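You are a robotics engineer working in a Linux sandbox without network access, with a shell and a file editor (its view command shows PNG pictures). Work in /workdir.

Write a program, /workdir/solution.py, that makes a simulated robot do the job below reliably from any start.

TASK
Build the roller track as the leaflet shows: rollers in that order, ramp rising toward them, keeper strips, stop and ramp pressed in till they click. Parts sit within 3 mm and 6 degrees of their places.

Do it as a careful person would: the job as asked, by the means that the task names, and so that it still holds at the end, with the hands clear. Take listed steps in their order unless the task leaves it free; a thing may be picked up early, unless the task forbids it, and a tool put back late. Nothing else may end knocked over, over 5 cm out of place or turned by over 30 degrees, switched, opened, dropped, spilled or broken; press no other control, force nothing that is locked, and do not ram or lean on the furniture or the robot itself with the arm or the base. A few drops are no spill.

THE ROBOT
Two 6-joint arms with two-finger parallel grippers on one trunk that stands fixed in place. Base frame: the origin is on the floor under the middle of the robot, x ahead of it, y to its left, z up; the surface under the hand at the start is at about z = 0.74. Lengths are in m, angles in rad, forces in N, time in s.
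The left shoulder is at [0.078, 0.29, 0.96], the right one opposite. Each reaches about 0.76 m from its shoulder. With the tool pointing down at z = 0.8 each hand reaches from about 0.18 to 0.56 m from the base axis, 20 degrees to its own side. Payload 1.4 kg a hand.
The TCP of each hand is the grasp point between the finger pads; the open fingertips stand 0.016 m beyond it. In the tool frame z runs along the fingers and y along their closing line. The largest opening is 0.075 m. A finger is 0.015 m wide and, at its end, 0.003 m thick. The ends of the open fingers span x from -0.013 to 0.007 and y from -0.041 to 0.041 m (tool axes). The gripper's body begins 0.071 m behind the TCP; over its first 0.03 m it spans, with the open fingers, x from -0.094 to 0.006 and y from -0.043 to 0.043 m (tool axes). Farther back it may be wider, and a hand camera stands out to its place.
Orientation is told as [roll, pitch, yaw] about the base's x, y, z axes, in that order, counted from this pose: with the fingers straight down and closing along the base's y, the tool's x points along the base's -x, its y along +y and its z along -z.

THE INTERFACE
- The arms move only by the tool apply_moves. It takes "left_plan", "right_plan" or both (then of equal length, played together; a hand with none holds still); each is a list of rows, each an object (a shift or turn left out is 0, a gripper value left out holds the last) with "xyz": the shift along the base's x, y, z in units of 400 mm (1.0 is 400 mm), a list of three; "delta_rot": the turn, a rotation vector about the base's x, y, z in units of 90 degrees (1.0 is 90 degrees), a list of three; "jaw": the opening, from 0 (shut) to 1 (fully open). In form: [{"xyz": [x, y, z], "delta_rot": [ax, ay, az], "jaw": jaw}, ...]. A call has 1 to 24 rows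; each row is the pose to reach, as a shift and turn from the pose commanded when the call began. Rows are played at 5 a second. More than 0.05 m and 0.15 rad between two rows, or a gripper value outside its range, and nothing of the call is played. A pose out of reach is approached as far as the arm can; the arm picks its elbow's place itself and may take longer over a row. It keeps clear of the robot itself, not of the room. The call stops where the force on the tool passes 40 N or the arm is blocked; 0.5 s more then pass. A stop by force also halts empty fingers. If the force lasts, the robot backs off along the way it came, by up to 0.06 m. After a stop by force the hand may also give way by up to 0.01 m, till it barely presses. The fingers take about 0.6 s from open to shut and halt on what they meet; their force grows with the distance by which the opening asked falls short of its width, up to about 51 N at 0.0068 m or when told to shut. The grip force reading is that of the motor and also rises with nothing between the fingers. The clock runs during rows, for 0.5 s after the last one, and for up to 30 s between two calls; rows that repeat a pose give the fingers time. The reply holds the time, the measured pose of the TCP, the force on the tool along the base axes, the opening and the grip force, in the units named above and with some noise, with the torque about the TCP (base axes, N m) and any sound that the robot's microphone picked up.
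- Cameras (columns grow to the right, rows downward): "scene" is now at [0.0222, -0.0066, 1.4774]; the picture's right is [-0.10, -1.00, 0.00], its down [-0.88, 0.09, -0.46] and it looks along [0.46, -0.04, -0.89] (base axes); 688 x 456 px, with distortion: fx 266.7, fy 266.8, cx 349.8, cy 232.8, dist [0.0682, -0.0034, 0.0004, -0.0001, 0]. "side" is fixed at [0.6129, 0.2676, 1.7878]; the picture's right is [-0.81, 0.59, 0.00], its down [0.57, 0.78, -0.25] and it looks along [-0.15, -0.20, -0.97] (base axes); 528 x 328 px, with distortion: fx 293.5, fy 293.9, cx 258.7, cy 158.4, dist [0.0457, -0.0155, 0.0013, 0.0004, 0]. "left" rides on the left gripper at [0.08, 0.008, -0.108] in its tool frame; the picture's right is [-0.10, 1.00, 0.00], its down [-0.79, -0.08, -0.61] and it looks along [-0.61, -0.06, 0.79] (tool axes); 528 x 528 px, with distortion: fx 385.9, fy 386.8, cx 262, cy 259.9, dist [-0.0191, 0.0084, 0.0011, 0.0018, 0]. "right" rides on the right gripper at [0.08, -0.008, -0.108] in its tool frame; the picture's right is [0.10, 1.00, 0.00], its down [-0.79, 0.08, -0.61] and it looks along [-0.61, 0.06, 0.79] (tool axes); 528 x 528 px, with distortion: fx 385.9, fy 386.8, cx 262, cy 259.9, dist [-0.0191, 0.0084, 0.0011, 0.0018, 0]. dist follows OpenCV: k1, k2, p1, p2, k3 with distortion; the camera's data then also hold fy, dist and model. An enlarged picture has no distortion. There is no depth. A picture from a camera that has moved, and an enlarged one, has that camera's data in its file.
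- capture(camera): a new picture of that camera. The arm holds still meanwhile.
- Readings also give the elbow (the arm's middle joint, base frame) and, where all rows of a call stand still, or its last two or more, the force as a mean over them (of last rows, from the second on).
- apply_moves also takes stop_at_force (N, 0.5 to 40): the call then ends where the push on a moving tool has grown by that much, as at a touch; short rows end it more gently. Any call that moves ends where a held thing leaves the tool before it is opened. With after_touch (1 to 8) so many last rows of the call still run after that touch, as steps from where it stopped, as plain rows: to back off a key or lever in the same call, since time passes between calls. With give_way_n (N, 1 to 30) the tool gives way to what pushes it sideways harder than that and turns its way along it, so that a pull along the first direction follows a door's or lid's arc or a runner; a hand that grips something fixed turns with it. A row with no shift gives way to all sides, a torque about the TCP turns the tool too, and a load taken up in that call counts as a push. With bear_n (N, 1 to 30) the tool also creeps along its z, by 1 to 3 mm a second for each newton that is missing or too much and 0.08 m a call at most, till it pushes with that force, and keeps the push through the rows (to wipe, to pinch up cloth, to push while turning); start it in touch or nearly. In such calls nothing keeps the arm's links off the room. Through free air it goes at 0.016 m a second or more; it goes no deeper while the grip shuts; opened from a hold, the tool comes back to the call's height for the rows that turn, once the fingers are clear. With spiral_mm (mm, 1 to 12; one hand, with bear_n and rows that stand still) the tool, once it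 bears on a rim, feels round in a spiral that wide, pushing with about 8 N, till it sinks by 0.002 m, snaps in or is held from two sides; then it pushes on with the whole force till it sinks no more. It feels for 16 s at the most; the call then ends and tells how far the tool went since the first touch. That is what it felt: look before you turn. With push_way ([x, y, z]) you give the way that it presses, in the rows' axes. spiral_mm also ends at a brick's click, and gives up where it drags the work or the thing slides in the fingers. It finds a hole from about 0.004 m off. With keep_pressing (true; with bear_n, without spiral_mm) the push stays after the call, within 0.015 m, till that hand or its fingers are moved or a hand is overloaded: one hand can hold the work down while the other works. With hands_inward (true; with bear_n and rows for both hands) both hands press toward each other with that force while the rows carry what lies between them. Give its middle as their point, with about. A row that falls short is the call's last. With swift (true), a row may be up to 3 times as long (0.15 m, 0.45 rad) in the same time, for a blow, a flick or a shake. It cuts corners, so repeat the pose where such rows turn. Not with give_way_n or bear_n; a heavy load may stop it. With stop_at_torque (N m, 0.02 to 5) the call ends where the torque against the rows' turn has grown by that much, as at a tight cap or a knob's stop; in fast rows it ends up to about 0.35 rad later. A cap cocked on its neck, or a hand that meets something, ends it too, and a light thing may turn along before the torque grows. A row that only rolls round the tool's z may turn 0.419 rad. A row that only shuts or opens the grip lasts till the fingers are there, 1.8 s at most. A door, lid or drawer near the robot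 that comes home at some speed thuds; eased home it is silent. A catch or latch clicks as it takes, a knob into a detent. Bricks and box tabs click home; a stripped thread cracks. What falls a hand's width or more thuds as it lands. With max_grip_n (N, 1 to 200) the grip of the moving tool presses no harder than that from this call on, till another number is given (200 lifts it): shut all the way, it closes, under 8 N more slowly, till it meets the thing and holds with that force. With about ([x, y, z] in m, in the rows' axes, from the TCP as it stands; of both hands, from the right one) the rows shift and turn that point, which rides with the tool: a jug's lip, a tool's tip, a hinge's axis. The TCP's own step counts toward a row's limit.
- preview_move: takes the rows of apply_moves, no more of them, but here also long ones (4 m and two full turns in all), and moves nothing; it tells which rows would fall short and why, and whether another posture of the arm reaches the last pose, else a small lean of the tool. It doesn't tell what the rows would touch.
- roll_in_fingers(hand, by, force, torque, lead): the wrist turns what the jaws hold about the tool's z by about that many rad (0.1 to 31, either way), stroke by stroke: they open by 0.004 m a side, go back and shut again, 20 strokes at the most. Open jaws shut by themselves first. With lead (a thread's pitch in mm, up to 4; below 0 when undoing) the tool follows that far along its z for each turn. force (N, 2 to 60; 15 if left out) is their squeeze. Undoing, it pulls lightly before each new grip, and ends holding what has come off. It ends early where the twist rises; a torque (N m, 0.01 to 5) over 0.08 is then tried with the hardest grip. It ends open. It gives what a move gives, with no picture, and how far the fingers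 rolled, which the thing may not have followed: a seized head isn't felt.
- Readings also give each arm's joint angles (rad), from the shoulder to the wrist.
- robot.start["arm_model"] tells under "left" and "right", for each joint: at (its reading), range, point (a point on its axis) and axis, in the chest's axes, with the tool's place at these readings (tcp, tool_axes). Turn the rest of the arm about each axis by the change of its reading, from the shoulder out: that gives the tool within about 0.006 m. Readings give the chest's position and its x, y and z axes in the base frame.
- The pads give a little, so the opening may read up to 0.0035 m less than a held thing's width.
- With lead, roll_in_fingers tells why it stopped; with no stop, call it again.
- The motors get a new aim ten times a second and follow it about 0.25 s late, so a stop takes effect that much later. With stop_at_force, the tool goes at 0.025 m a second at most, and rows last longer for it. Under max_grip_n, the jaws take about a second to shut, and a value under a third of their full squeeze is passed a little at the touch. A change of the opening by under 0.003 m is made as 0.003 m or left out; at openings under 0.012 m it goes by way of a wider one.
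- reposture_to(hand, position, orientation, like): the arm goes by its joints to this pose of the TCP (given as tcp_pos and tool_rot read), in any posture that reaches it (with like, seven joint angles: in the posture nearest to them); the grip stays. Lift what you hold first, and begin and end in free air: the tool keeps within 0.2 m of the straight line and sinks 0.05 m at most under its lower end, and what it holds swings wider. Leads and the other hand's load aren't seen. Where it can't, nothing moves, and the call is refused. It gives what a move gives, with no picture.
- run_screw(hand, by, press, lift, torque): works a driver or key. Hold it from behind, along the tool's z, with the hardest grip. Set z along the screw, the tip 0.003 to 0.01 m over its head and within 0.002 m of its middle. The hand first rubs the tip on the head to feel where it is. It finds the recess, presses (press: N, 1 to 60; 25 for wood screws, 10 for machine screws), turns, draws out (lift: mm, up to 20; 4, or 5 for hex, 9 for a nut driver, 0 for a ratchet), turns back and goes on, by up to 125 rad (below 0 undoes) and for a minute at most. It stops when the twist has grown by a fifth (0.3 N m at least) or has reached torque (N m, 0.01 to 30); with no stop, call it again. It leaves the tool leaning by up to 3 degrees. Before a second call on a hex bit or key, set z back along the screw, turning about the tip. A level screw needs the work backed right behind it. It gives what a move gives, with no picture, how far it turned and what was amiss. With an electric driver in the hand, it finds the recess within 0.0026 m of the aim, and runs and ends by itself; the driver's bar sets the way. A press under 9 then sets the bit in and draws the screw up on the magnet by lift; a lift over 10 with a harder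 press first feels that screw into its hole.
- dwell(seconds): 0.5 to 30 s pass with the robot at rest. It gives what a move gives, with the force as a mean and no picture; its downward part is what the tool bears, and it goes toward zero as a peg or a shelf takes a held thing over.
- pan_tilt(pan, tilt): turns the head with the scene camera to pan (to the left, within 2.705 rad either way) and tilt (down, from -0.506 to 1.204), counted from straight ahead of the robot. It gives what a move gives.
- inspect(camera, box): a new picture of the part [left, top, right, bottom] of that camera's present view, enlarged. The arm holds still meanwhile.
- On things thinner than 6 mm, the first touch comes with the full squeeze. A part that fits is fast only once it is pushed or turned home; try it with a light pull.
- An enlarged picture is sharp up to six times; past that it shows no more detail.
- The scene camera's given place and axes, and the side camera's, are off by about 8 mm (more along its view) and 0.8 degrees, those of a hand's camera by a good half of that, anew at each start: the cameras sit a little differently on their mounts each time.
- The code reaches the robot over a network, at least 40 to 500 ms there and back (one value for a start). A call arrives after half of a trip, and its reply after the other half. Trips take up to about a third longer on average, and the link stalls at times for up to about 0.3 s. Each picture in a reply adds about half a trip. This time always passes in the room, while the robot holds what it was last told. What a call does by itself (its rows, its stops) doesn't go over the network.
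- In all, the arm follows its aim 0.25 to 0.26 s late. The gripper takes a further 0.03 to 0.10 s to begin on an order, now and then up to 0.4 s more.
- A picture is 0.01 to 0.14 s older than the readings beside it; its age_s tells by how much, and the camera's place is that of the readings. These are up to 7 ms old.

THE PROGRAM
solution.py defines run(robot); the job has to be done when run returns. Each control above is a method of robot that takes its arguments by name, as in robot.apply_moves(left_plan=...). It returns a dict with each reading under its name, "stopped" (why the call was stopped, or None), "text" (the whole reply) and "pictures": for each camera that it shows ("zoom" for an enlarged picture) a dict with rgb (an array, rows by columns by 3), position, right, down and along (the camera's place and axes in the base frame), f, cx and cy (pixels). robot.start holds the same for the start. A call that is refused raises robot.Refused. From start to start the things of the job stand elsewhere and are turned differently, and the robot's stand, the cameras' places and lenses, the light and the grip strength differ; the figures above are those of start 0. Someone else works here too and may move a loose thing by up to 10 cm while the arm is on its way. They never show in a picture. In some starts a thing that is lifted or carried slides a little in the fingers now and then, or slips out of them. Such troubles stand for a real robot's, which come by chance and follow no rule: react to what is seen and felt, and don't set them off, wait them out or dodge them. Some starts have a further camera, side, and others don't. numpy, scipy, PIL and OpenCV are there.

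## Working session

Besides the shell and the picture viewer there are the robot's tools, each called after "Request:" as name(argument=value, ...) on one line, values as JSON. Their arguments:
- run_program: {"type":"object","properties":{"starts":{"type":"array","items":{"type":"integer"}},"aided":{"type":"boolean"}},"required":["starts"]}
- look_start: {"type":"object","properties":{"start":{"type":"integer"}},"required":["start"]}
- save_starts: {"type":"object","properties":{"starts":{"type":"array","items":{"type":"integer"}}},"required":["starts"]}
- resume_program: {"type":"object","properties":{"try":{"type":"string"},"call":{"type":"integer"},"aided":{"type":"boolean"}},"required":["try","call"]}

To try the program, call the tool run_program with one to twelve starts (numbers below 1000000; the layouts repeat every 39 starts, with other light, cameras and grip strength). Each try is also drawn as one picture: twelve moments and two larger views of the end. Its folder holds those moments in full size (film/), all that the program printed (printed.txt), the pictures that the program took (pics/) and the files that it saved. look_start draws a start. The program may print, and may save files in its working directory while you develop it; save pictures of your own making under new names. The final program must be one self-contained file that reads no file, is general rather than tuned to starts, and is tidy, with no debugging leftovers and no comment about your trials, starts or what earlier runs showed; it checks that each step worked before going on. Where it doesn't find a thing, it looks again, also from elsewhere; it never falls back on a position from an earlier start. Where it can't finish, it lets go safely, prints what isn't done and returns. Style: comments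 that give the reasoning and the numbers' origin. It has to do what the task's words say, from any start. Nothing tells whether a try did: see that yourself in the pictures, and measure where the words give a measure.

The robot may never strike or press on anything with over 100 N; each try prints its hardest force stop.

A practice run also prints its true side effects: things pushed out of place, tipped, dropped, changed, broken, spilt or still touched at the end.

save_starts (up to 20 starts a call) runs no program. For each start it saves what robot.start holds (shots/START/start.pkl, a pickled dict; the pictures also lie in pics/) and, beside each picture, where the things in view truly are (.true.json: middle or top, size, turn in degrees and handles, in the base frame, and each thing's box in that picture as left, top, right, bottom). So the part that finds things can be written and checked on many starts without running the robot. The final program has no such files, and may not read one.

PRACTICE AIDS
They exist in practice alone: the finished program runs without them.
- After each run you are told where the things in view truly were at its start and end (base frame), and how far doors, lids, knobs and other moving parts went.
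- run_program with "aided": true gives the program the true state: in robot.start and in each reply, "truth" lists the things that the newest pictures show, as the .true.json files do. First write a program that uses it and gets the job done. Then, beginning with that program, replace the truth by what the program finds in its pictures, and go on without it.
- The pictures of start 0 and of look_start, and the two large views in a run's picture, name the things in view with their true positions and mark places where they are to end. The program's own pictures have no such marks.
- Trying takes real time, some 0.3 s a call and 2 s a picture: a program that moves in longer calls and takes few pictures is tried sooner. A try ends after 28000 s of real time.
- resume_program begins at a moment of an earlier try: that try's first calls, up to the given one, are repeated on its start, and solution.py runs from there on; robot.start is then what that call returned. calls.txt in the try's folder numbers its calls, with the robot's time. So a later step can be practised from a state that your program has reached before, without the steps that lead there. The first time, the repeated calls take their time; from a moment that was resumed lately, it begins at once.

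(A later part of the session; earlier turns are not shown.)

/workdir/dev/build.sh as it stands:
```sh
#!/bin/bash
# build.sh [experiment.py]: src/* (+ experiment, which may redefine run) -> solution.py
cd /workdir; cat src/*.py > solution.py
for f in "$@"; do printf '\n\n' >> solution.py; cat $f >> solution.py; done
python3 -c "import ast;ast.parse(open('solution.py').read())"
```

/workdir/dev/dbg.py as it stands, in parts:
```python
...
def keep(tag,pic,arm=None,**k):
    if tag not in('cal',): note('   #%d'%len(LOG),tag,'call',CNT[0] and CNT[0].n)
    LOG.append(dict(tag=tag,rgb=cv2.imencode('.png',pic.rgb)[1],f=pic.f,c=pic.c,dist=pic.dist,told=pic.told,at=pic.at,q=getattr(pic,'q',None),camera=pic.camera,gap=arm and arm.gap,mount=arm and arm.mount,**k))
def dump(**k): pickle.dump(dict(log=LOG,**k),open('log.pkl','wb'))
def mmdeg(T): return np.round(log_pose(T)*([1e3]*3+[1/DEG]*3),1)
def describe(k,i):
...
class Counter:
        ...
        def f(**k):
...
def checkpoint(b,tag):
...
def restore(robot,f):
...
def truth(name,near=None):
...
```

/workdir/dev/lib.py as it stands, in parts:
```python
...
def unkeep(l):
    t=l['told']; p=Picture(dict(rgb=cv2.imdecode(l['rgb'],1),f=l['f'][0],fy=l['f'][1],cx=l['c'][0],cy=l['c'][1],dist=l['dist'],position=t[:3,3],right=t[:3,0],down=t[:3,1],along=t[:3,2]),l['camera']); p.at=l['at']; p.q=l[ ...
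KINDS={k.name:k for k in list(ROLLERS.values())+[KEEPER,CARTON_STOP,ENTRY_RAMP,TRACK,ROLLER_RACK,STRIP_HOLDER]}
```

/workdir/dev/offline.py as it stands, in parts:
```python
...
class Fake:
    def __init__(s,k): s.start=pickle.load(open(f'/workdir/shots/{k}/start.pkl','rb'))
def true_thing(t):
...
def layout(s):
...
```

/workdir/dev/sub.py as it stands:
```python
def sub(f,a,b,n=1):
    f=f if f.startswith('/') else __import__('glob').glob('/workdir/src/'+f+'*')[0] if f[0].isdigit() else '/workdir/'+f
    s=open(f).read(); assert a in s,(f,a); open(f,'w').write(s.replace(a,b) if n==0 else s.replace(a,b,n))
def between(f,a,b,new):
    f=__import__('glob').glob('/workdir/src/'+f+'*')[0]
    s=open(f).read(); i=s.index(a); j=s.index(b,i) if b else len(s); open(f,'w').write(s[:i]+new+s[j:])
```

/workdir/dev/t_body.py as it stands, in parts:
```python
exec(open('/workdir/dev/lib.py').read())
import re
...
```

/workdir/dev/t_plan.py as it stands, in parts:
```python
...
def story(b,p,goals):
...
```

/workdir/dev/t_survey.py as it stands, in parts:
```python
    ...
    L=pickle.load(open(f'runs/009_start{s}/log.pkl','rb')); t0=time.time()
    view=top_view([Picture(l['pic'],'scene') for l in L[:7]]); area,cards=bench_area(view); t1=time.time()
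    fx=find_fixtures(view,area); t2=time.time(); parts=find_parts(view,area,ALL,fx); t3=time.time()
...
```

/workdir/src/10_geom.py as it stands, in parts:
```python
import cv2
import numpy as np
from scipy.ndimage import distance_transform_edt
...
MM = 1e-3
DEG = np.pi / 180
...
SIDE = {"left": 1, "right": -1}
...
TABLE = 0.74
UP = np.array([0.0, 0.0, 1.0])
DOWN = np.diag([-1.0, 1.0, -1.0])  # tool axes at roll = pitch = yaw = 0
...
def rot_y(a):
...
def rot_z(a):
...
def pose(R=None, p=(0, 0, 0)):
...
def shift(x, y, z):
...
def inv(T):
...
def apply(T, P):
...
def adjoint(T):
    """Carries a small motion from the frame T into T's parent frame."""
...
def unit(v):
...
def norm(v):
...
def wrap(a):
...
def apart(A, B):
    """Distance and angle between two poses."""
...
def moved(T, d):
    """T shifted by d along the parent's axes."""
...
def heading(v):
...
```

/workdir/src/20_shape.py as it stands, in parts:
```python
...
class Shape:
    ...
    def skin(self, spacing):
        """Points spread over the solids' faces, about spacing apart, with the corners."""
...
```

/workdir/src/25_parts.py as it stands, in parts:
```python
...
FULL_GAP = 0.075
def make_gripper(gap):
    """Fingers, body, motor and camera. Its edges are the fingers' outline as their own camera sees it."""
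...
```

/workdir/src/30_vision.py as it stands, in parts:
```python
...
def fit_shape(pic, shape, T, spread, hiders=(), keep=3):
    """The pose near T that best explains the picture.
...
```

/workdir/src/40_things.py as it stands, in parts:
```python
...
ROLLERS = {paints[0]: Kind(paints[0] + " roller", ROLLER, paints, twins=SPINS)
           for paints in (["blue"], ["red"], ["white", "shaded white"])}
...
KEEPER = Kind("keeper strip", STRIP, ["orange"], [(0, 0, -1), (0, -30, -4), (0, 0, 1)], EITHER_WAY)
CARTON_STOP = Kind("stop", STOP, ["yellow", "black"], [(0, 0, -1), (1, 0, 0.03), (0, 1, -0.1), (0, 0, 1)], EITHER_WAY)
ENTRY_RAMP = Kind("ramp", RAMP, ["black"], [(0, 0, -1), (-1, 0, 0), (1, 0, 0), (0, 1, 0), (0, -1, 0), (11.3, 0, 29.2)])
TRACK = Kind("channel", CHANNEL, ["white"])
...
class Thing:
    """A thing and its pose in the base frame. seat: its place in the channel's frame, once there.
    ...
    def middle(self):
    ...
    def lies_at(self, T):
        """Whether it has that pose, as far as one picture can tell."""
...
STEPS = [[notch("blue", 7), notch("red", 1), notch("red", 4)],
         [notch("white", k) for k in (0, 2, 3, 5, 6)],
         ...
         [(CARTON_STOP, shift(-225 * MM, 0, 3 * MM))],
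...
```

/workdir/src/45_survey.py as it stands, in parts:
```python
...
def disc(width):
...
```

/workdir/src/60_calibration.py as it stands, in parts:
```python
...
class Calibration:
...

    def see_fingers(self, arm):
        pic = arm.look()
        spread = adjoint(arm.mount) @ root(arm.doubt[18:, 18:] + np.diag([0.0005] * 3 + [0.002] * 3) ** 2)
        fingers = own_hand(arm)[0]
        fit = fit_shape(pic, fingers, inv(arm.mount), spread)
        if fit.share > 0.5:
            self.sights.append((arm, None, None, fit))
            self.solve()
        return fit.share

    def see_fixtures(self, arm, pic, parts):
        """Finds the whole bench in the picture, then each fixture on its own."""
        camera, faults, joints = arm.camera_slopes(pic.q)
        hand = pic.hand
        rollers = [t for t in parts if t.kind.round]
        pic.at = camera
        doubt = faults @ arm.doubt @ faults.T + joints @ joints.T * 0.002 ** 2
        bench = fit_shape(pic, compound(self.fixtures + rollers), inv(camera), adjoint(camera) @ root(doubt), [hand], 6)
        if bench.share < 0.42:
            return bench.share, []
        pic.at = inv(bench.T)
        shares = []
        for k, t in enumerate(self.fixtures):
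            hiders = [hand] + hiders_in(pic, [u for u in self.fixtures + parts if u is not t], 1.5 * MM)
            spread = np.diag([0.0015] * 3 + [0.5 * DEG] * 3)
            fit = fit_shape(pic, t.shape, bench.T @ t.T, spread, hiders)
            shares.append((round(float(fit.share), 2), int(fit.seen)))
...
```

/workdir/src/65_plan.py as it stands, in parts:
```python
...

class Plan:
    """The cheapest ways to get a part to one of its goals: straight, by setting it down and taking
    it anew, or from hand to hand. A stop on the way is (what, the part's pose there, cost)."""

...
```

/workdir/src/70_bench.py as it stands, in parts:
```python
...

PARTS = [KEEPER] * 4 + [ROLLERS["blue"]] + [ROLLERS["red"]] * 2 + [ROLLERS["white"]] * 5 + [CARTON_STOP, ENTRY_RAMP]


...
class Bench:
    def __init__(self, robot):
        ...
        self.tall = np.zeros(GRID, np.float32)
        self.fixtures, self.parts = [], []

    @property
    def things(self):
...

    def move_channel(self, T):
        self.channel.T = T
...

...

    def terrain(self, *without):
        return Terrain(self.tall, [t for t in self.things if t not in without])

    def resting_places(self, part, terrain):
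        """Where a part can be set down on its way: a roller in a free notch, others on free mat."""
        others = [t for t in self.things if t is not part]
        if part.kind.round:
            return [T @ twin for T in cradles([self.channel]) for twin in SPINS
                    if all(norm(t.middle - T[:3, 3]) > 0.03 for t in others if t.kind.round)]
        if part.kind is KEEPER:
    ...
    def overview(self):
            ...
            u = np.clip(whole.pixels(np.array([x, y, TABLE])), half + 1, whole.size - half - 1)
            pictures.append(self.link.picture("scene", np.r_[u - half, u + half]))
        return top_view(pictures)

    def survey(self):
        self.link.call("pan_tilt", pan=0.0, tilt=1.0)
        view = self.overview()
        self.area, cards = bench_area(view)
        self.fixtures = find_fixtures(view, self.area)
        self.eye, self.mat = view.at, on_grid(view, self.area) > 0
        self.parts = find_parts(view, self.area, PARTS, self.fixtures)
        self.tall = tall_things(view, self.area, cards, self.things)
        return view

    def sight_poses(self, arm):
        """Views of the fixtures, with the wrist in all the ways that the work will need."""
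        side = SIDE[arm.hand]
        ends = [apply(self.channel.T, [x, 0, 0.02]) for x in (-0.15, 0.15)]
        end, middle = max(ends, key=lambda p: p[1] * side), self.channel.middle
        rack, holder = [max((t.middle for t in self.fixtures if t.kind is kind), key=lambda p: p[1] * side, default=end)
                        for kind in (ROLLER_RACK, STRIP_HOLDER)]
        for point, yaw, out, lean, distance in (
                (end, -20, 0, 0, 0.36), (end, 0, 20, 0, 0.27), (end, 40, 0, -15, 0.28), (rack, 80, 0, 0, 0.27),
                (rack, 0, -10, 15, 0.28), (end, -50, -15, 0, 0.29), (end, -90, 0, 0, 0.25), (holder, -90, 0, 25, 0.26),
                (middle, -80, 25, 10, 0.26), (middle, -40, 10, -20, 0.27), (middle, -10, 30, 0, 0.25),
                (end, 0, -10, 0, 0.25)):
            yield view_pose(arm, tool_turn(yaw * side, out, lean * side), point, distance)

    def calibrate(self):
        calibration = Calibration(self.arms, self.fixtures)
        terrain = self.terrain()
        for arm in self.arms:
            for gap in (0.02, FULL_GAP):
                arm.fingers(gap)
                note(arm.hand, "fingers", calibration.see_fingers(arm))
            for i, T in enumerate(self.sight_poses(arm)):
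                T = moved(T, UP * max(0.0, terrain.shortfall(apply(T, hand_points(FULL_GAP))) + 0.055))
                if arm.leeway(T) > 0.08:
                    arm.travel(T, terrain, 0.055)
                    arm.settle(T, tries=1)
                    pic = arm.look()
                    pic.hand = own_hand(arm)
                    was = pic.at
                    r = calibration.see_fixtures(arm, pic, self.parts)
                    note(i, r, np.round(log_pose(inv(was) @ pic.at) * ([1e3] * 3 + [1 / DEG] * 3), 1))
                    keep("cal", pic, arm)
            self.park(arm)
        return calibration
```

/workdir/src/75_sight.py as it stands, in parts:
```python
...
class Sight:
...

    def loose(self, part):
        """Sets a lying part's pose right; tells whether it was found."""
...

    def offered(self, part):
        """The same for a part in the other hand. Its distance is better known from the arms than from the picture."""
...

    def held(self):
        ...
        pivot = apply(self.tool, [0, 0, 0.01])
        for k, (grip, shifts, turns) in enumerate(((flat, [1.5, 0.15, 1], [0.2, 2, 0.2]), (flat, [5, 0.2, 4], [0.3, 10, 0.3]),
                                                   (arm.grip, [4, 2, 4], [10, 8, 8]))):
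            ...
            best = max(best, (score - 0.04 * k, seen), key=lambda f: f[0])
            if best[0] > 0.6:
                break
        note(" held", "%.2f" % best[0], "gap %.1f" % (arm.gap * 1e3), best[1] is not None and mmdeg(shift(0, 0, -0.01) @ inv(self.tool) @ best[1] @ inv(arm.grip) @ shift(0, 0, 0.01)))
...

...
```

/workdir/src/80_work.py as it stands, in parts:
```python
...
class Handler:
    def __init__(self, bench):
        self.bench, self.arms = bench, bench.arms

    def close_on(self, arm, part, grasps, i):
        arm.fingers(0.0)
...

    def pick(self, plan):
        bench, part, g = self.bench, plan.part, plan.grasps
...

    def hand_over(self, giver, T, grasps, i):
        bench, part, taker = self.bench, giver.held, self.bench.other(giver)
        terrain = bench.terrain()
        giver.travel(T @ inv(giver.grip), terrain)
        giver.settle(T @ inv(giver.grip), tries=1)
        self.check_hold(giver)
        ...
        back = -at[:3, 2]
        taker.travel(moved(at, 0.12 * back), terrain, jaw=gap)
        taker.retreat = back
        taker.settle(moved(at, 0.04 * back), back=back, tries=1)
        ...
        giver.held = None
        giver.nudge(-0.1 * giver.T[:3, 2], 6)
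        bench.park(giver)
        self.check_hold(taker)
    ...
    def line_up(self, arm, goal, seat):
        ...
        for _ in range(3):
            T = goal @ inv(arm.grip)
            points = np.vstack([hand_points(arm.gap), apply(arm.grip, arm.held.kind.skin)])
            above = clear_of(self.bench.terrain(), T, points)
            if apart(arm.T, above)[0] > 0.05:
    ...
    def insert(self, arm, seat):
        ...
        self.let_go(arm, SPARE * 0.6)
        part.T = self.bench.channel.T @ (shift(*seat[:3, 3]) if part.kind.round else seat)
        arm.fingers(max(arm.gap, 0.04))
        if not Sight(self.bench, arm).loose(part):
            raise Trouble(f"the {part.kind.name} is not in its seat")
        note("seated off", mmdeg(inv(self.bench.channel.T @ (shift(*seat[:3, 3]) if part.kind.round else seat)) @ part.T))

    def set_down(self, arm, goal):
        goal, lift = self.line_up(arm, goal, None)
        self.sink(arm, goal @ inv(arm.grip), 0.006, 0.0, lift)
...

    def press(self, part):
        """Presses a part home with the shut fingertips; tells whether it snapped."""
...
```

```bash
cd /workdir; cat > /tmp/e.py <<'E'
exec(open('/workdir/dev/sub.py').read())
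sub('dev/lib.py',"t=l['told']","t=l['at']"); sub('dev/lib.py',",l['camera']); p.at=l['at']; p.q=l['q']",")")
sub('dev/t_survey.py',"l['pic'],'scene'","l['pic']")
sub('dev/dbg.py',"told=pic.told,at=pic.at,q=getattr(pic,'q',None),camera=pic.camera,","at=pic.at,")
between('60','    def see_fingers(self, arm):',None,'''    def see_fingers(self, arm):
        spread = adjoint(arm.mount) @ root(arm.doubt[18:, 18:] + np.diag([0.0005] * 3 + [0.002] * 3) ** 2)
        fit = fit_shape(arm.look(), own_hand(arm)[0], inv(arm.mount), spread)
        note(arm.hand, "fingers %.2f" % fit.share)
        if fit.share > 0.5:
            self.sights.append((arm, None, None, fit))
            self.solve()

    def see_fixtures(self, arm, parts):
        """Finds the whole bench in a picture, then each fixture on its own. Gives the number found."""
        pic, q, hand, count = arm.look(), arm.q, own_hand(arm), len(self.sights)
        camera, faults, joints = arm.camera_slopes(q)
        doubt = faults @ arm.doubt @ faults.T + joints @ joints.T * 0.002 ** 2
        shape = compound(self.fixtures + [t for t in parts if t.kind.round])
        bench = fit_shape(pic, shape, inv(camera), adjoint(camera) @ root(doubt), [hand], 6)
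        pic.at = inv(bench.T)
        keep("cal", pic, arm, items=[(t.kind.name, t.T) for t in self.fixtures])
        for k, t in enumerate(self.fixtures if bench.share > 0.42 else ()):
            hiders = [hand] + hiders_in(pic, [u for u in self.fixtures + parts if u is not t], 1.5 * MM)
            fit = fit_shape(pic, t.shape, bench.T @ t.T, np.diag([0.0015] * 3 + [0.5 * DEG] * 3), hiders)
            if fit.share > 0.55 and fit.seen > 500:
                self.sights.append((arm, q, k, fit))
        note(" cal %.2f" % bench.share, [(k, round(float(f.share), 2)) for _, _, k, f in self.sights[count:]], mmdeg(inv(camera) @ pic.at))
        self.solve()
        return len(self.sights) - count
''')
sub('70','''PARTS = [KEEPER] * 4 + [ROLLERS["blue"]] + [ROLLERS["red"]] * 2 + [ROLLERS["white"]] * 5 + [CARTON_STOP, ENTRY_RAMP]
''','''# In the order of the search: strips may lie on other things, and the dark ramp is what is left over.
PARTS = sorted((kind for kind, _ in PLACES), key=lambda kind: kind is not KEEPER)
''')
sub('70','''        self.fixtures, self.parts = [], []
''','''        self.fixtures, self.parts = [], []
        self.eye = self.area = self.mat = None  # the scene camera's pose; the free mat in its view and on the grid
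''')
sub('70','''    def move_channel(self, T):''','''    def sitting(self, seat):
        return next((p for p in self.seated if apart(p.seat, seat)[0] < 0.01), None)

    def missing(self, parts):
        kinds = list(PARTS)
        for part in parts:
            kinds.remove(part.kind)
        return kinds

    def move_channel(self, T):''')
sub('70','''self.link.picture("scene", np.r_[u - half, u + half])''','''self.link.enlarged("scene", np.r_[u - half, u + half])''')
between('70','    def survey(self):','    def sight_poses','''    def survey(self):
        """The first look. The head stays as it is afterward, so that all overviews agree."""
        for tilt in (1.0, 0.88, 1.12):
            self.link.call("pan_tilt", pan=0.0, tilt=tilt)
            view = self.overview()
            self.area, cards = bench_area(view)
            self.fixtures = find_fixtures(view, self.area)
            note("survey", np.round([t.score for t in self.fixtures], 2))
            if len(self.fixtures) == 5:
                break
        if not self.fixtures or self.channel.kind is not TRACK:
            raise Trouble("the channel isn't to be seen")
        self.eye, self.mat = view.at, on_grid(view, self.area) > 0
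        self.parts = find_parts(view, self.area, PARTS, self.fixtures)
        note(" parts", [(p.kind.name[:3], round(float(p.score), 2)) for p in self.parts])
        keep("view", view, items=[(t.kind.name, t.T) for t in self.things])
        self.tall = tall_things(view, self.area, cards, self.things)

    def review(self, search=True):
        """Finds channel and parts anew, and checks the seated ones. Tells whether the channel had moved."""
        view = self.overview()
        view.at = self.eye
        cards = bench_area(view)[1]
        T = find_channel_again(view, self.area, self.assembly, self.channel.T, self.fixtures[1:])
        if T is None:
            raise Trouble("the channel isn't to be seen")
        shifted = apart(T, self.channel.T)[0] > 0.003 or apart(T, self.channel.T)[1] > 0.8 * DEG
        if shifted:
            self.move_channel(T)
        for part in self.seated:
            part.score = find_as_before(view, part, self.things)
            if part.score < 0.15 and not part.fast:
                part.seat = None
        sure = self.seated + [arm.held for arm in self.arms if arm.held]
        loose = [p for p in self.parts if p not in sure]
        self.parts = sure + find_parts(view, self.area, self.missing(sure), self.fixtures + self.seated, loose)
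        note(" review", [(p.kind.name[:3] + "*" * (p.seat is not None) + "+" * (p not in loose + sure), round(float(p.score), 2)) for p in self.parts])
        keep("view", view, items=[(t.kind.name, t.T) for t in self.things])
        self.tall = tall_things(view, self.area, cards, self.things)
        if search and self.missing(self.parts):
            self.search()
            self.tall = tall_things(view, self.area, cards, self.things)
        return shifted

    def search(self):
        """Looks for the missing parts from near by, with the hands' cameras."""
        for arm in self.arms:
            for x, y, out in [(x, y, out) for x, out in ((0.26, 0), (0.42, 0), (0.6, 20)) for y in (0.45, 0.15)]:
                T = view_pose(arm, tool_turn(0, out), np.array([x, y * SIDE[arm.hand], TABLE]), 0.37, (262, 110))
                if arm.held or not self.missing(self.parts) or arm.leeway(T) < 0.08:
                    continue
                arm.travel(T, self.terrain(), 0.03)
                view = top_view([arm.look(rows=200)])  # the fingers show below that row
                area = self.area & cv2.erode(view.rgb.any(2).astype(np.uint8), disc(9))
                found = find_parts(view, area, self.missing(self.parts), self.things)
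                note(" search", arm.hand, x, y, [(p.kind.name[:3], round(float(p.score), 2)) for p in found])
                keep("search", view, items=[(t.kind.name, t.T) for t in found])
                self.parts += [p for p in found if p.score > 0.35]
            self.park(arm)

''')
between('70','    def calibrate(self):',None,'''    def calibrate(self):
        """Tells whether both hands saw enough."""
        calibration = Calibration(self.arms, self.fixtures)
        terrain, seen = self.terrain(), []
        for arm in self.arms:
            for gap in (0.02, FULL_GAP):
                arm.fingers(gap)
                calibration.see_fingers(arm)
            seen.append(0)
            for T in self.sight_poses(arm):
                T = moved(T, UP * max(0.0, terrain.shortfall(apply(T, hand_points(FULL_GAP))) + 0.055))
                if arm.leeway(T) > 0.08:
                    with suppress(Trouble):  # one view less does no harm
                        arm.travel(T, terrain, 0.055)
                        arm.settle(T, tries=1)
                        seen[-1] += calibration.see_fixtures(arm, self.parts) > 0
            self.park(arm)
        return min(seen) >= 6
''')
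sub('10','import cv2\n','from contextlib import suppress\n\nimport cv2\n')
sub('70','''    def terrain(self, *without):
        return Terrain(self.tall, [t for t in self.things if t not in without])
''','''    def terrain(self, *without):
        return Terrain(self.tall, [t for t in self.things if t not in without])

    def terrain_with(self, arm):
        """The terrain for the other hand, when this one holds a part in the middle."""
        hand = Thing(TRACK, arm.T)
        hand.shape = make_gripper(arm.gap)
        return Terrain(self.tall, self.things + [hand, arm.held])
''')
# ---- sight
between('75','    def loose(self, part):','    def offered','''    def loose(self, part, seat=None):
        """Sets a lying part's pose right; tells whether it was found. seat: a pose that it may well have."""
        def near(T, shifts=(3, 3, 0.9), turns=(1.5, 1.5, 3)):
            axes = rot_z(heading(T[:3, 0])) if part.kind is KEEPER else np.eye(3)
            return self.fit(part, T, play(part.kind, T, np.multiply(shifts, MM), np.multiply(turns, DEG), axes))

        # Each fit with the lead that it needs over the plainest one.
        fits = [(near(part.T), 0.0)] + [(near(T), 0.04) for T in other_stances(part)]
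        if seat is not None and 0.001 < norm(apply(seat, part.kind.middle) - part.middle) < 0.03:
            fits.append((near(seat), 0.0))
        if part.kind is KEEPER:  # slid along its length, it matches all but its ends
            fits.append((near(part.T, (25, 2, 0.9), (1.5, 0.7, 1.5)), 0.04))
        if max(score for (_, score), _ in fits) < 0.7:
            fits.append((near(part.T, (7, 7, 6), (8, 8, 8)), 0.1))
        (T, score), _ = max(fits, key=lambda f: f[0][1] - f[1])
        note(" loose", part.kind.name, np.round([f[0][1] for f in fits], 2), mmdeg(T @ inv(part.T) @ pose(None, part.middle))[3:], np.round((apply(T, part.kind.middle) - part.middle) * 1e3, 1))
        keep("loose", self.pic, self.arm, items=[(part.kind.name, T)])
        if score > 0.4:
            part.T = T
        return score > 0.4

''')
sub('75','''(flat, [5, 0.2, 4], [0.3, 10, 0.3]),''','''(flat, [8, 0.2, 4], [0.3, 10, 0.3]),''')
sub('75','''            if best[0] > 0.6:
''','''            if k and best[0] > 0.6:
''')
# ---- work
sub('80','''        self.bench, self.arms = bench, bench.arms
''','''        self.bench, self.arms = bench, bench.arms
        self.trying = None  # the arm at work, and the pose that it is to take
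''')
between('80','    def pick(self, plan):','    def hand_over','''    def look_over(self, plan, seat):
        """Brings a hand over the part and finds its exact pose; gives that arm and the best grasp."""
        bench, part, g = self.bench, plan.part, plan.grasps
        for _ in range(3):
            costs = plan.picks()
            if costs.min() >= NEVER and not plan.wide:
                costs = plan.widen().picks()
            if costs.min() >= NEVER:
                return None, None
            k, i = np.unravel_index(costs.argmin(), costs.shape)
            arm, T = self.trying = self.arms[k], part.T @ g.at[i]
            note("pick", part.kind.name, arm.hand, "cost %.1f" % costs.min(), describe(part.kind, i))
            bench.park(bench.other(arm))
            hover = moved(clear_of(bench.terrain(), T, hand_points(FULL_GAP)), 0.012 * UP)
            arm.travel(moved(hover, RUN_UP * UP), bench.terrain(), jaw=FULL_GAP)
            arm.settle(hover, tries=1)
            if not Sight(bench, arm).loose(part, seat):
                raise Trouble(f"the {part.kind.name} is not where it was")
            far, turn = apart(T, part.T @ g.at[i])
            if far < 0.007 and turn < 8 * DEG:
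                return arm, i
        raise Trouble(f"the pictures of the {part.kind.name} disagree")

    def pick(self, arm, part, g, i):
        T, gap = part.T @ g.at[i], min(g.span[i] + SPARE, FULL_GAP)
        start = clear_of(self.bench.terrain(), T, hand_points(gap))
        arm.fingers(gap)
        arm.settle(start)
        # A lying strip's edges are 4 and 5 mm high; only a touch gets the fingertips surely that low.
        arm.glide(start, moved(T, -0.008 * UP) if part.kind is KEEPER and abs(part.T[2, 2]) < 0.5 else T)
        note(" down", np.round((arm.T - T)[:3, 3] * 1e3, 1), arm.read("ft_force"))
        if (arm.T - T)[2, 3] > 0.004:
            raise Trouble(f"the fingers met something beside the {part.kind.name}")
        self.close_on(arm, part, g, i)
        arm.nudge(0.05 * UP, 6)
        self.check_hold(arm)

    def drag(self, part):
        """Pulls a part that no hand can take, with the shut fingertips pressed on it."""
        bench = self.bench
        arm, T, pull, end = best_drag(bench, part)
        self.trying = arm, T
        note("drag", part.kind.name, arm.hand, np.round(T[:3, 3], 3), np.round(T[:3, 2], 2), np.round(pull, 3))
        bench.park(bench.other(arm))
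        above = moved(clear_of(bench.terrain(), T, hand_points(0)), 0.005 * UP)
        arm.travel(moved(above, RUN_UP * UP), bench.terrain(), jaw=0.0)
        arm.settle(above, tries=2)
        was = part.T
        if not Sight(bench, arm).loose(part):
            raise Trouble(f"the {part.kind.name} is not where it was")
        T = moved(T, apply(part.T @ inv(was), T[:3, 3]) - T[:3, 3])
        # An aim 14 mm too low presses with about 4 N; the hand then trails its aim by 10 mm.
        pressed = moved(T, -0.014 * UP)
        done = moved(pressed, pull + 0.01 * unit(pull))
        arm.glide(above, pressed)
        arm.glide(pressed, done, 0.004)
        arm.glide(done, moved(T, pull + 0.04 * UP))
        part.T = end
        bench.review()

''')
sub('80','''        terrain = bench.terrain()
        giver.travel(T @ inv(giver.grip), terrain)
''','''        bench.park(taker)
        self.trying = giver, T @ inv(giver.grip)
        giver.travel(T @ inv(giver.grip), bench.terrain())
''')
sub('80','''        taker.travel(moved(at, 0.12 * back), terrain, jaw=gap)
''','''        self.trying = taker, at
        taker.travel(moved(at, 0.12 * back), bench.terrain_with(giver), jaw=gap)
''')
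sub('80','''        giver.nudge(-0.1 * giver.T[:3, 2], 6)
''','''        giver.nudge(-0.11 * giver.T[:3, 2], 6)
''')
sub('80','''            T = goal @ inv(arm.grip)
            points =''','''            T = goal @ inv(arm.grip)
            self.trying = arm, T
            points =''')
between('80','''        part.T = self.bench.channel.T @ (shift(*seat[:3, 3]) if part.kind.round else seat)
''','    def set_down','''        part.T = self.bench.channel.T @ (shift(*seat[:3, 3]) if part.kind.round else seat)
        arm.fingers(max(arm.gap, 0.04))
        found = Sight(self.bench, arm).loose(part)
        note("seated off", mmdeg(inv(self.bench.channel.T @ (shift(*seat[:3, 3]) if part.kind.round else seat)) @ part.T))
        if not found or not part.lies_at(self.bench.channel.T @ seat):
            raise Trouble(f"the {part.kind.name} is not in its seat")

''')
between('80','    def press(self, part):',None,'''    def put_away(self, arm):
        """Sets what the hand holds on the mat, however it is held."""
        terrain = self.bench.terrain()
        points = np.vstack([hand_points(arm.gap)[::4], apply(arm.grip, arm.held.kind.skin[::5])])
        tools = np.array([pose(R, (x, y, TABLE - (points @ R[2]).min())) for yaw in range(0, 360, 45)
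                          for R in [tool_turn(yaw)] for x in np.arange(0.24, 0.58, 0.03) for y in np.arange(-0.6, 0.6, 0.03)])
        P = carried(tools, points)
        blocked = (terrain.room(P) < len(MARGINS)) | ~self.bench.mat[cell(P)] & (P[..., 2] < TABLE + 0.04)
        costs = reach_costs(arm, tools) + blocked.sum(1) + 10 * np.abs(tools[:, 0, 3] - 0.35)
        T = tools[costs.argmin()]
        note("put away", arm.held.kind.name, np.round(T[:3, 3], 3), "%.1f" % costs.min())
        arm.travel(moved(T, 0.04 * UP), terrain)
        arm.approach(moved(T, 0.015 * UP))
        arm.glide(moved(T, 0.015 * UP), T, 0.004, may_stop=True)
        self.let_go(arm)

    def press(self, part, along, limit):
        """Presses on a part, `along` off its middle, with the shut fingertips till it snaps or the force
        reads the limit. Tells whether it snapped, and how far above its seat it stayed."""
        bench, on = self.bench, shift(along, 0, 0) @ tool_on(FITS[part.shape].top * UP, Y, -UP)
        turns = np.array([pose(rot_z(yaw)) for yaw in np.arange(4) * np.pi / 2])
        costs = np.array([hand_costs(arm, bench.terrain(part), part.T @ on @ turns, np.zeros(4), 0) for arm in self.arms])
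        k, i = np.unravel_index(costs.argmin(), costs.shape)
        arm, T = self.trying = self.arms[k], part.T @ on @ turns[i]
        note("press", part.kind.name, arm.hand, "%.1f" % costs.min())
        bench.park(bench.other(arm))
        arm.travel(moved(T, (0.016 + RUN_UP) * UP), bench.terrain(), jaw=0.0)
        arm.settle(moved(T, 0.016 * UP), tries=1)
        seat = Sight(bench, arm).channel(part.seat)
        if seat is None:
            raise Trouble("the channel is not where it was")
        T = seat @ on @ turns[i]
        at = above = moved(T, 0.016 * UP)
        arm.settle(above)
        snaps, depth, force = bench.link.snaps, 0.01, 0.0
        while bench.link.snaps == snaps and depth < 0.13 and force < limit and not arm.adrift:
            at, was = moved(T, -depth * UP), at
            arm.glide(was, at, 0.005, may_stop=True)
            force = norm(arm.read("ft_force"))
            note("   press %.0f" % (depth * 1e3), np.round((arm.T - T)[:3, 3] * 1e3, 1), arm.read("ft_force"))
            depth += np.clip((limit + 1 - force) * depth / max(force, 5) / 2, 0.003, 0.012)
        # The arm eases off slowly: the channel is light, and a hand that springs back drags it along.
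        arm.glide(arm.T if arm.adrift else at, moved(T, 0.003 * UP), 0.004)
        high = (arm.T - T)[2, 3]
        arm.glide(moved(T, 0.003 * UP), moved(above, 0.02 * UP))
        return bench.link.snaps > snaps, high

    def move(self, part, seat, trust):
        """Takes a part a stage toward the seat, and tells whether it is there. With trust, one that is
        found there is left alone."""
        bench, fit = self.bench, FITS[part.shape]
        plan = Plan(bench, part, [bench.channel.T @ moved(seat, fit.drop * UP) @ twin for twin in part.kind.twins])
        arm = next((arm for arm in self.arms if arm.held is part), None)
        if arm is None:
            if plan.picks().min() > 6:
                plan.widen()
            arm, i = self.look_over(plan, bench.channel.T @ seat)
            if arm is None:
                self.drag(part)
                return False
            if trust and part.lies_at(bench.channel.T @ seat):
                return True
            self.pick(arm, part, plan.grasps, i)
        for _ in range(4):
            cost, what, T, i = plan.next_stop(arm)
            if cost >= NEVER and not plan.wide:
                cost, what, T, i = plan.widen().next_stop(arm)
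            note("next", what, "cost %.1f" % cost, np.round(T[:3, 3], 3), describe(part.kind, i) if i is not None else "")
            if cost >= NEVER:
                break
            if what == "air":
                arm = self.hand_over(arm, T, plan.grasps, i)
                continue
            if what == "goal" or part.kind.round:
                self.insert(arm, moved(inv(bench.channel.T) @ T, -fit.drop * UP))
            else:
                self.set_down(arm, T)
            return what == "goal"
        self.put_away(arm)
        raise Trouble(f"no way on for the {part.kind.name}")

    def get_clear(self):
        """After a trouble: the hands go up and away, and keep only what they still surely hold."""
        if self.trying:
            self.trying[0].shunned.append(self.trying[1])
        for arm in sorted(self.arms, key=lambda arm: arm.retreat is None):
            if arm.held and arm.gap < arm.width - 0.005:
                arm.held = None
            if arm.retreat is not None:
                arm.held, back, arm.retreat = None, arm.retreat, None
                arm.fingers(FULL_GAP)
                arm.nudge(0.1 * back, 6, may_stop=True)
                self.bench.park(arm)
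            elif arm.T[2, 3] < TABLE + 0.1:
                if not arm.held:
                    arm.fingers(arm.gap + SPARE, may_stop=True)
                arm.nudge(0.05 * UP, 6, may_stop=True)
''')
sub('65','''class Plan:
''','''def trailed(part, spot, pull):
    """The poses through which a part goes when pulled at a spot. A strip's far end follows like a trailer."""
    poses, T = [], part.T
    tail = apply(T, [-0.095 * np.sign((spot - part.middle) @ T[:3, 0]), 0, 0.013])
    for step in np.linspace(0, 1, 7)[1:]:
        there = spot + step * pull
        turn = wrap(heading(tail - there) - heading(tail - spot)) if part.kind is KEEPER else 0.0
        poses.append(shift(*there) @ pose(rot_z(turn)) @ shift(*-spot) @ T)
    return np.array(poses)


def best_drag(bench, part):
    """How to pull a part toward where a hand can take it: arm, tool pose, pull, and the part's pose after it."""
    g, full, rest = GRASPS[part.shape], bench.terrain(), bench.terrain(part)
    # The grasps that keep clear of the mat do so wherever the part is pulled.
    low = np.minimum(carried(part.T @ g.at, finger_points(g.span)[:, ::3])[..., 2].min(1) + 1.5 * MM,
                     carried(part.T @ g.at, HAND_HULL[HAND_HULL[:, 2] < -0.01])[..., 2].min(1) - 0.005)
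    usable = np.flatnonzero((low > TABLE) & ((part.T @ g.at)[:, 2, 2] < -0.5))
    usable = usable[np.argsort(g.cost[usable])][:600:2]
    options = []
    for x in (-0.085, 0.085) if part.kind is KEEPER else (0,):
        spot = apply(part.T, [x, 0, 0.013] if part.kind is KEEPER else part.kind.middle)
        spot[2] = full.maps[cell(spot) + (0,)]
        for arm in bench.arms:
            away = heading(spot - arm.shoulder[:3, 3])
            turns = [rot_z(away + side * DEG) @ rot_y(-lean * DEG) @ rot_z(spin * DEG) @ DOWN
                     for lean in (0, 20, 30, 40, 48) for side in (0, 25, -25) for spin in range(0, 360, 30)]
            tips = finger_points(0.0)
            tools = np.array([pose(R, spot - R @ tips[(tips @ R[2]).argmin()]) for R in turns])
            costs = hand_costs(arm, full, shift(0, 0, 0.004) @ tools, np.zeros(len(tools)), 0)
            tools, costs = tools[np.argsort(costs)[:12]], np.sort(costs)[:12]
            for pull in [length * rot_z(a)[0] for length in (0.02, 0.04, 0.06, 0.085) for a in np.arange(16) * np.pi / 8]:
                poses = trailed(part, spot, pull)
                P = carried(poses, part.kind.skin[::4])
                # It may come off what it lies on, but not run into anything.
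                rubbing = (rest.room(P) < 3).sum(1)
                if costs[0] < NEVER and bench.mat[cell(P)].mean() > 0.9 and rubbing.max() <= (rest.room(apply(part.T, part.kind.skin[::4])) < 3).sum():
                    lack = min((g.cost[usable] + 40 * np.maximum(0.25 - a.leeway(poses[-1] @ g.at[usable]), 0)).min(initial=NEVER)
                               for a in bench.arms)
                    options.append((lack + 20 * norm(pull), arm, tools, costs, pull, poses[-1]))
    best = (NEVER,)
    for lack, arm, tools, costs, pull, end in sorted(options, key=lambda o: o[0])[:40]:
        on_way = [hand_costs(arm, rest, shift(*(pull * t + 0.003 * UP)) @ tools, np.zeros(len(tools)), 0) for t in (0.5, 1)]
        costs = costs + np.max(on_way, axis=0)
        take = min((g.cost[usable] + hand_costs(a, rest, end @ g.at[usable], g.span[usable])).min(initial=NEVER) for a in bench.arms)
        best = min(best, (0.5 * costs.min() + lack + min(take, 40), arm, tools[costs.argmin()], pull, end), key=lambda b: b[0])
    note(" best drag %.1f of %d" % (best[0], len(options)))
    if best[0] >= NEVER / 2:
        raise Trouble(f"no hand reaches the {part.kind.name}")
    return best[1:]


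def rough_cost(bench, part, seat):
    """What it costs to bring a part to a seat, by the arms' reach alone."""
    g, goal = GRASPS[part.shape], bench.channel.T @ seat
    if part.lies_at(goal):
        return 0.0
    goals = np.array([goal @ twin for twin in part.kind.twins])
    takes = [reach_costs(arm, part.T @ g.at) + g.cost + 1 for arm in bench.arms]
    puts = [reach_costs(arm, goals[:, None] @ g.held).min(0) for arm in bench.arms]
    straight = min((take + put).min() for take, put in zip(takes, puts))
    passed = NEVER if part.kind.round else 8 + min(takes[k].min() + puts[1 - k].min() for k in (0, 1))
    return min(straight, passed, 30.0)


class Plan:
''')
E
python3 /tmp/e.py; cat > src/90_job.py <<'E'


# ---------------------------------------------------------------- the job

MOST_STAGES, MOST_TROUBLES = 80, 30  # a smooth job takes about 20 stages


class Job:
    def __init__(self, robot):
        self.bench = Bench(robot)
        self.handler = Handler(self.bench)
        self.doubted = []  # seats in which a part would not go home
        self.failures = {}  # by part

    def undone(self, places=PLACES):
        sitting = [self.bench.sitting(seat) for _, seat in places]
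        return [place for place, part in zip(places, sitting) if not (part and (part.fast or part.kind.round))]

    def prepare(self):
        """The fixtures are the yardstick for the arms, so none may move while they are measured."""
        for _ in range(3):
            self.bench.survey()
            if self.bench.calibrate() and not self.bench.review():
                return
        raise Trouble("the hands' cameras don't make out the bench")

    def choose(self, places):
        """Shares the parts out among the places, and gives the part and the seat that come next."""
        bench, choices = self.bench, []
        held = [arm.held for arm in bench.arms if arm.held]
        for kind in dict.fromkeys(kind for kind, _ in places):
            # A seated roller may have to move on, to free the only notch that another one can be brought to.
            parts = [p for p in bench.parts if p.kind is kind and (p.seat is None or kind.round)]
            seats = [seat for k, seat in places if k is kind and (kind.round or not bench.sitting(seat))]
            costs = np.reshape([rough_cost(bench, p, seat) + 5 * (p.seat is not None and bench.sitting(seat) is not p)
                                for p in parts for seat in seats], (len(parts), len(seats)))
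            for i, j in zip(*linear_sum_assignment(costs)):
                part, seat = parts[i], seats[j]
                terrain = bench.terrain(part)
                taken = any(t is not part and norm(t.middle - apply(bench.channel.T @ seat, kind.middle)) < 0.02 for t in bench.things if t in bench.parts)
                covered = (terrain.room(apply(part.T, kind.skin) + 0.004 * UP) == 0).any() and not kind.round
                # Rollers that need a free notch on their way go first; of the strips, those that are easy.
                rank = -costs[i, j] if kind.round else costs[i, j]
                if bench.sitting(seat) is not part:
                    choices.append((rank + 40 * covered + 100 * taken + 20 * self.failures.get(part, 0)
                                    - 1000 * (part in held) - 500 * (costs[i, j] == 0), part, seat))
        if not choices:
            raise Trouble("a part is missing")
        return min(choices, key=lambda c: c[0])[1:]

    def press_home(self, part):
        """One that doesn't snap is pressed harder and at other spots. If it lies low and still stays
        silent, it was home before."""
        spots = (0, 0.052, -0.052) if part.kind is KEEPER else (0, 0)
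        heights = []
        for along, limit in zip(spots, (33, 37, 37)):
            part.fast, high = self.handler.press(part, along, limit)
            heights.append(high)
            note("pressed", part.fast, "%.1f" % (high * 1e3), truth(part.kind.name.split()[-1], part.middle))
            if part.fast:
                return
        part.fast = max(heights) < 0.004 and any(seat is part.seat for seat in self.doubted)
        if not part.fast:
            self.doubted.append(part.seat)
            part.seat = None
            raise Trouble(f"the {part.kind.name} doesn't click")

    def stage(self, places):
        """One stage of work on these places."""
        bench = self.bench
        for arm in bench.arms:
            if arm.held and (self.failures.get(arm.held, 0) % 3 == 2 or all(arm.held.kind is not kind for kind, _ in places)):
                self.handler.put_away(arm)
                bench.review()
        for _, seat in self.undone(places):
            if bench.sitting(seat) and not any(arm.held for arm in bench.arms):
                return self.press_home(bench.sitting(seat))
        part, seat = self.choose(places)
        part.seat, snaps = None, bench.link.snaps
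        try:
            there = self.handler.move(part, seat, all(seat is not other for other in self.doubted))
        except Trouble:
            self.failures[part] = self.failures.get(part, 0) + 1
            raise
        if there:
            part.seat, part.fast = seat, bench.link.snaps > snaps and not part.kind.round
            bench.move_channel(bench.channel.T)
            note("SEATED", part.kind.name, "t %.0f" % bench.link.last["time_s"], truth(part.kind.name.split()[-1], part.middle), truth("channel"))

    def work(self):
        troubles, upset = 0, False
        for _ in range(MOST_STAGES):
            try:
                if upset:
                    self.handler.get_clear()
                    self.bench.review()
                    upset = False
                places = next((step for step in STEPS if self.undone(step)), None)
                if places is None:
                    return
                self.handler.trying = None
                self.stage(places)
                if not self.undone(places):  # a look at the whole before the next step
                    self.bench.review()
                    checkpoint(self.bench, "step%d" % [s is places for s in STEPS].index(True))
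            except Trouble as trouble:
                note("TROUBLE", trouble)
                troubles, upset = troubles + 1, True
                if troubles > MOST_TROUBLES:
                    raise

    def leave(self):
        """Hands empty and clear of the work."""
        with suppress(Trouble):
            if any(arm.held or arm.T[2, 3] < TABLE + 0.1 for arm in self.bench.arms):
                self.handler.get_clear()
        for arm in self.bench.arms:
            with suppress(Trouble):
                if arm.held:
                    self.handler.put_away(arm)
                self.bench.park(arm)


def run(robot):
    job = Job(robot)
    try:
        job.prepare()
        checkpoint(job.bench, "cal")
        job.work()
    except Trouble as trouble:
        print("Gave up:", trouble)
    finally:
        job.leave()
    undone = job.undone()
    print("Not done: " + ", ".join(kind.name for kind, _ in undone) if undone else "The roller track is built.")
E
cat > dev/x_run.py <<'E'
_run=run
def run(robot):
    t0=time.time(); c=Counter(robot)
    try: _run(c)
    except Exception: note(traceback.format_exc()); print('CRASH')
    finally: print('troubles',sum(n.startswith('TROUBLE') for n in NOTES),'real %.0f cpu %.0f'%(time.time()-t0,time.process_time())); dump()
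E
cat > dev/x_res.py <<'E'
def run(robot):
    t0=time.time(); job=Job(robot); job.bench=restore(robot,CP); job.handler=Handler(job.bench)
    try: job.work(); job.leave(); print([k.name for k,_ in job.undone()])
    except Exception: note(traceback.format_exc()); print('CRASH')
    finally: print('troubles',sum(n.startswith('TROUBLE') for n in NOTES),'real %.0f cpu %.0f'%(time.time()-t0,time.process_time())); dump()
E
cat > dev/res.sh <<'E'
#!/bin/bash
# res.sh runs/NNN_startS tag : build a resume program
cd /workdir; echo "CP='/workdir/$1/cp_$2.pkl'" > /tmp/cp.py; dev/build.sh dev/dbg.py /tmp/cp.py dev/x_res.py; grep "CHECKPOINT $2" $1/notes.txt
E
chmod +x dev/res.sh
cat > dev/t_job.py <<'E'
exec(open('/workdir/dev/t_plan.py').read().split("if __name__")[0])
import time
note=lambda *a:None
for s in map(int,sys.argv[1:]):
    job=Job(Fake(s)); b=job.bench=layout(s); print('== start',s)
    for step in STEPS:
        n=0
        while job.undone(step) and n<12:
            n+=1; p,S=job.choose(step); p.seat=None
            if p.kind.round and rough_cost(b,p,S)<5: p.seat=S; p.fast=True; b.move_channel(b.channel.T); continue
            c,T=story(b,p,[b.channel.T@moved(S,FITS[p.shape].drop*UP)])
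            if c>=NEVER:
                t0=time.time()
                try: a,T,pull,end=best_drag(b,p); print('   DRAG',a.hand,np.round(T[:3,3],3),np.round(T[:3,2],2),np.round(pull,3),'%.1fs'%(time.time()-t0)); p.T=end; continue
                except Trouble as e: print('   FAIL',e)
            p.seat=S; p.fast=True; b.move_channel(b.channel.T)
E
sed -i "s/def __init__(s,k): s.start=/Refused=KeyError\n    def __init__(s,k): s.start=/" dev/offline.py; sed -i '1s/$/\nimport time/' dev/offline.py
time python3 dev/t_job.py 0 7 9 2>&1 | cut -c1-230
```

```text
== start 0
keeper strip [0.49 0.14] cost 0.5: l[w13 tip[ 0  0 30] dir[ 0.  0. -1.] lean0] > goal[0.34 0.13] slant 0 0.4s
keeper strip [0.64 0.17] cost 9.5: l[w38 tip[20  2 19] dir[ 0.   -0.99  0.13] lean0] > air[0.32 0.01] r[w13 tip[-52   0  30] dir[ 0.  0. -1.] lean0] > goal[ 0.34 -0.07] slant 0 143.3s
keeper strip [ 0.6  -0.07] cost 9.7: r[w38 tip[-20   2  19] dir[ 0.   -0.99  0.13] lean0] > air[ 0.32 -0.01] l[w13 tip[52  0 30] dir[ 0.  0. -1.] lean0] > goal[0.4  0.13] slant 0 3.3s
keeper strip [ 0.49 -0.14] cost 0.5: r[w13 tip[ 0  0 30] dir[ 0.  0. -1.] lean0] > goal[ 0.39 -0.07] slant 0 0.4s
stop [ 0.25 -0.12] cost 11.5: l[w43 tip[ 6  0 15] dir[ 0.87 -0.    0.5 ] lean0] > air[0.31 0.03] r[w50 tip[ 5  0 55] dir[ 0.71 -0.   -0.71] lean0] > goal[0.37 0.25] slant 45 2.5s
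ramp [0.26 0.18] cost 8.7: l[w43 tip[-6  0 10] dir[-1.  0. -0.] lean0] > air[0.4  0.02] r[w29 tip[ 0  0 21] dir[ 0.  0. -1.] lean0] > goal[ 0.36 -0.19] slant 0 4.0s
== start 7
keeper strip [0.71 0.08] cost 1005.6: l[w13 tip[ 0  0 32] dir[-0.17  0.   -0.98] lean20] 2.8s
   DRAG left [0.726 0.165 0.761] [ 0.6  -0.44 -0.67] [ 0.   -0.02  0.  ] 0.6s
keeper strip [0.71 0.06] cost 1003.6: l[w13 tip[52  0 32] dir[-0.34  0.   -0.94] lean0] 2.5s
   DRAG left [0.726 0.145 0.761] [ 0.58 -0.46 -0.67] [0.008 0.018 0.   ] 0.5s
keeper strip [0.71 0.08] cost 1005.6: l[w13 tip[ 0  0 32] dir[-0.17  0.   -0.98] lean20] 2.6s
   DRAG left [0.731 0.156 0.76 ] [ 0.73 -0.15 -0.67] [ 0.008 -0.018  0.   ] 0.6s
keeper strip [0.72 0.06] cost 1005.6: l[w13 tip[ 0  0 32] dir[-0.17  0.   -0.98] lean20] 2.9s
   DRAG left [0.739 0.138 0.76 ] [ 0.72 -0.17 -0.67] [-0.    0.02  0.  ] 0.6s
keeper strip [0.72 0.08] cost 1005.6: l[w13 tip[52  0 32] dir[-0.34  0.   -0.94] lean10] 3.1s
   DRAG left [0.739 0.158 0.76 ] [ 0.73 -0.15 -0.67] [ 0.   -0.02  0.  ] 0.7s
keeper strip [0.72 0.06] cost 1005.6: l[w13 tip[ 0  0 32] dir[-0.17  0.   -0.98] lean20] 3.2s
   DRAG left [0.739 0.138 0.76 ] [ 0.72 -0.17 -0.67] [-0.    0.02  0.  ] 0.7s
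keeper strip [0.72 0.08] cost 1005.6: l[w13 tip[52  0 32] dir[-0.34  0.   -0.94] lean10] 3.2s
   DRAG left [0.739 0.158 0.76 ] [ 0.73 -0.15 -0.67] [ 0.   -0.02  0.  ] 0.8s
keeper strip [0.72 0.06] cost 1005.6: l[w13 tip[ 0  0 32] dir[ 0.17  0.   -0.98] lean20] 3.3s
   DRAG left [0.739 0.138 0.76 ] [ 0.72 -0.17 -0.67] [-0.    0.02  0.  ] 0.7s
keeper strip [0.72 0.08] cost 1005.6: l[w13 tip[52  0 32] dir[-0.34  0.   -0.94] lean10] 3.2s
   DRAG left [0.739 0.158 0.76 ] [ 0.73 -0.15 -0.67] [ 0.   -0.02  0.  ] 0.7s
keeper strip [0.72 0.06] cost 1005.6: l[w13 tip[ 0  0 32] dir[ 0.17  0.   -0.98] lean20] 3.1s
   DRAG left [0.739 0.138 0.76 ] [ 0.72 -0.17 -0.67] [-0.    0.02  0.  ] 0.7s
keeper strip [0.72 0.08] cost 1005.6: l[w13 tip[-52   0  32] dir[ 0.34  0.   -0.94] lean10] 3.1s
   DRAG left [0.739 0.158 0.76 ] [ 0.73 -0.15 -0.67] [ 0.   -0.02  0.  ] 0.7s
keeper strip [0.71 0.07] cost 1005.6: l[w13 tip[ 0  0 32] dir[ 0.17  0.   -0.98] lean20] 3.1s
   DRAG left [0.739 0.138 0.76 ] [ 0.72 -0.17 -0.67] [-0.    0.02  0.  ] 0.6s
stop [ 0.5  -0.38] cost 7.8: r[w43 tip[ 7  0 14] dir[ 0.97 -0.    0.26] lean0] > air[ 0.31 -0.03] l[w21 tip[ 0  0 49] dir[ 0.  0. -1.] lean0] > goal[0.5 0.3] slant 0 1.6s
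ramp [0.39 0.26] cost 8.5: l[w43 tip[-6  0  8] dir[-0.97  0.   -0.26] lean0] > air[0.4  0.01] r[w29 tip[ 0  0 21] dir[ 0.  0. -1.] lean0] > goal[ 0.5  -0.14] slant 0 1.9s
== start 9
keeper strip [0.52 0.12] cost 8.9: l[w38 tip[40 -1 19] dir[ 0.26 -0.97  0.  ] lean0] > air[0.32 0.01] r[w13 tip[-52   0  30] dir[ 0.  0. -1.] lean0] > goal[ 0.53 -0.28] slant 0 3.3s
keeper strip [ 0.71 -0.38] cost 12.6: r[w8 tip[ 0  1 34] dir[ 0.26 -0.74 -0.62] lean0] > goal[ 0.47 -0.08] slant 52 3.5s
keeper strip [ 0.38 -0.09] cost 8.0: l[w38 tip[ 0 -2 19] dir[ 0.26 -0.96 -0.1 ] lean0] > air[0.4  0.01] r[w13 tip[-52   0  30] dir[ 0.  0. -1.] lean0] > goal[ 0.53 -0.08] slant 0 4.1s
keeper strip [ 0.59 -0.28] cost 3.0: r[w13 tip[ 0  0 32] dir[ 0.  0. -1.] lean10] > goal[ 0.48 -0.29] slant 0 0.5s
stop [ 0.31 -0.47] cost 12.2: r[w50 tip[ 7  0 50] dir[ 1. -0. -0.] lean0] > rest[ 0.39 -0.02] slant 2 1.5s
ramp [0.44 0.28] cost 10.6: l[w43 tip[-6  0 20] dir[-0.97  0.    0.26] lean0] > air[0.4  0.02] r[w29 tip[ 0 -2 22] dir[ 0.   -0.5  -0.87] lean0] > goal[0.49 0.04] slant 30 1.9s
real	3m56.936s
user	3m38.372s
sys	0m18.545s
```

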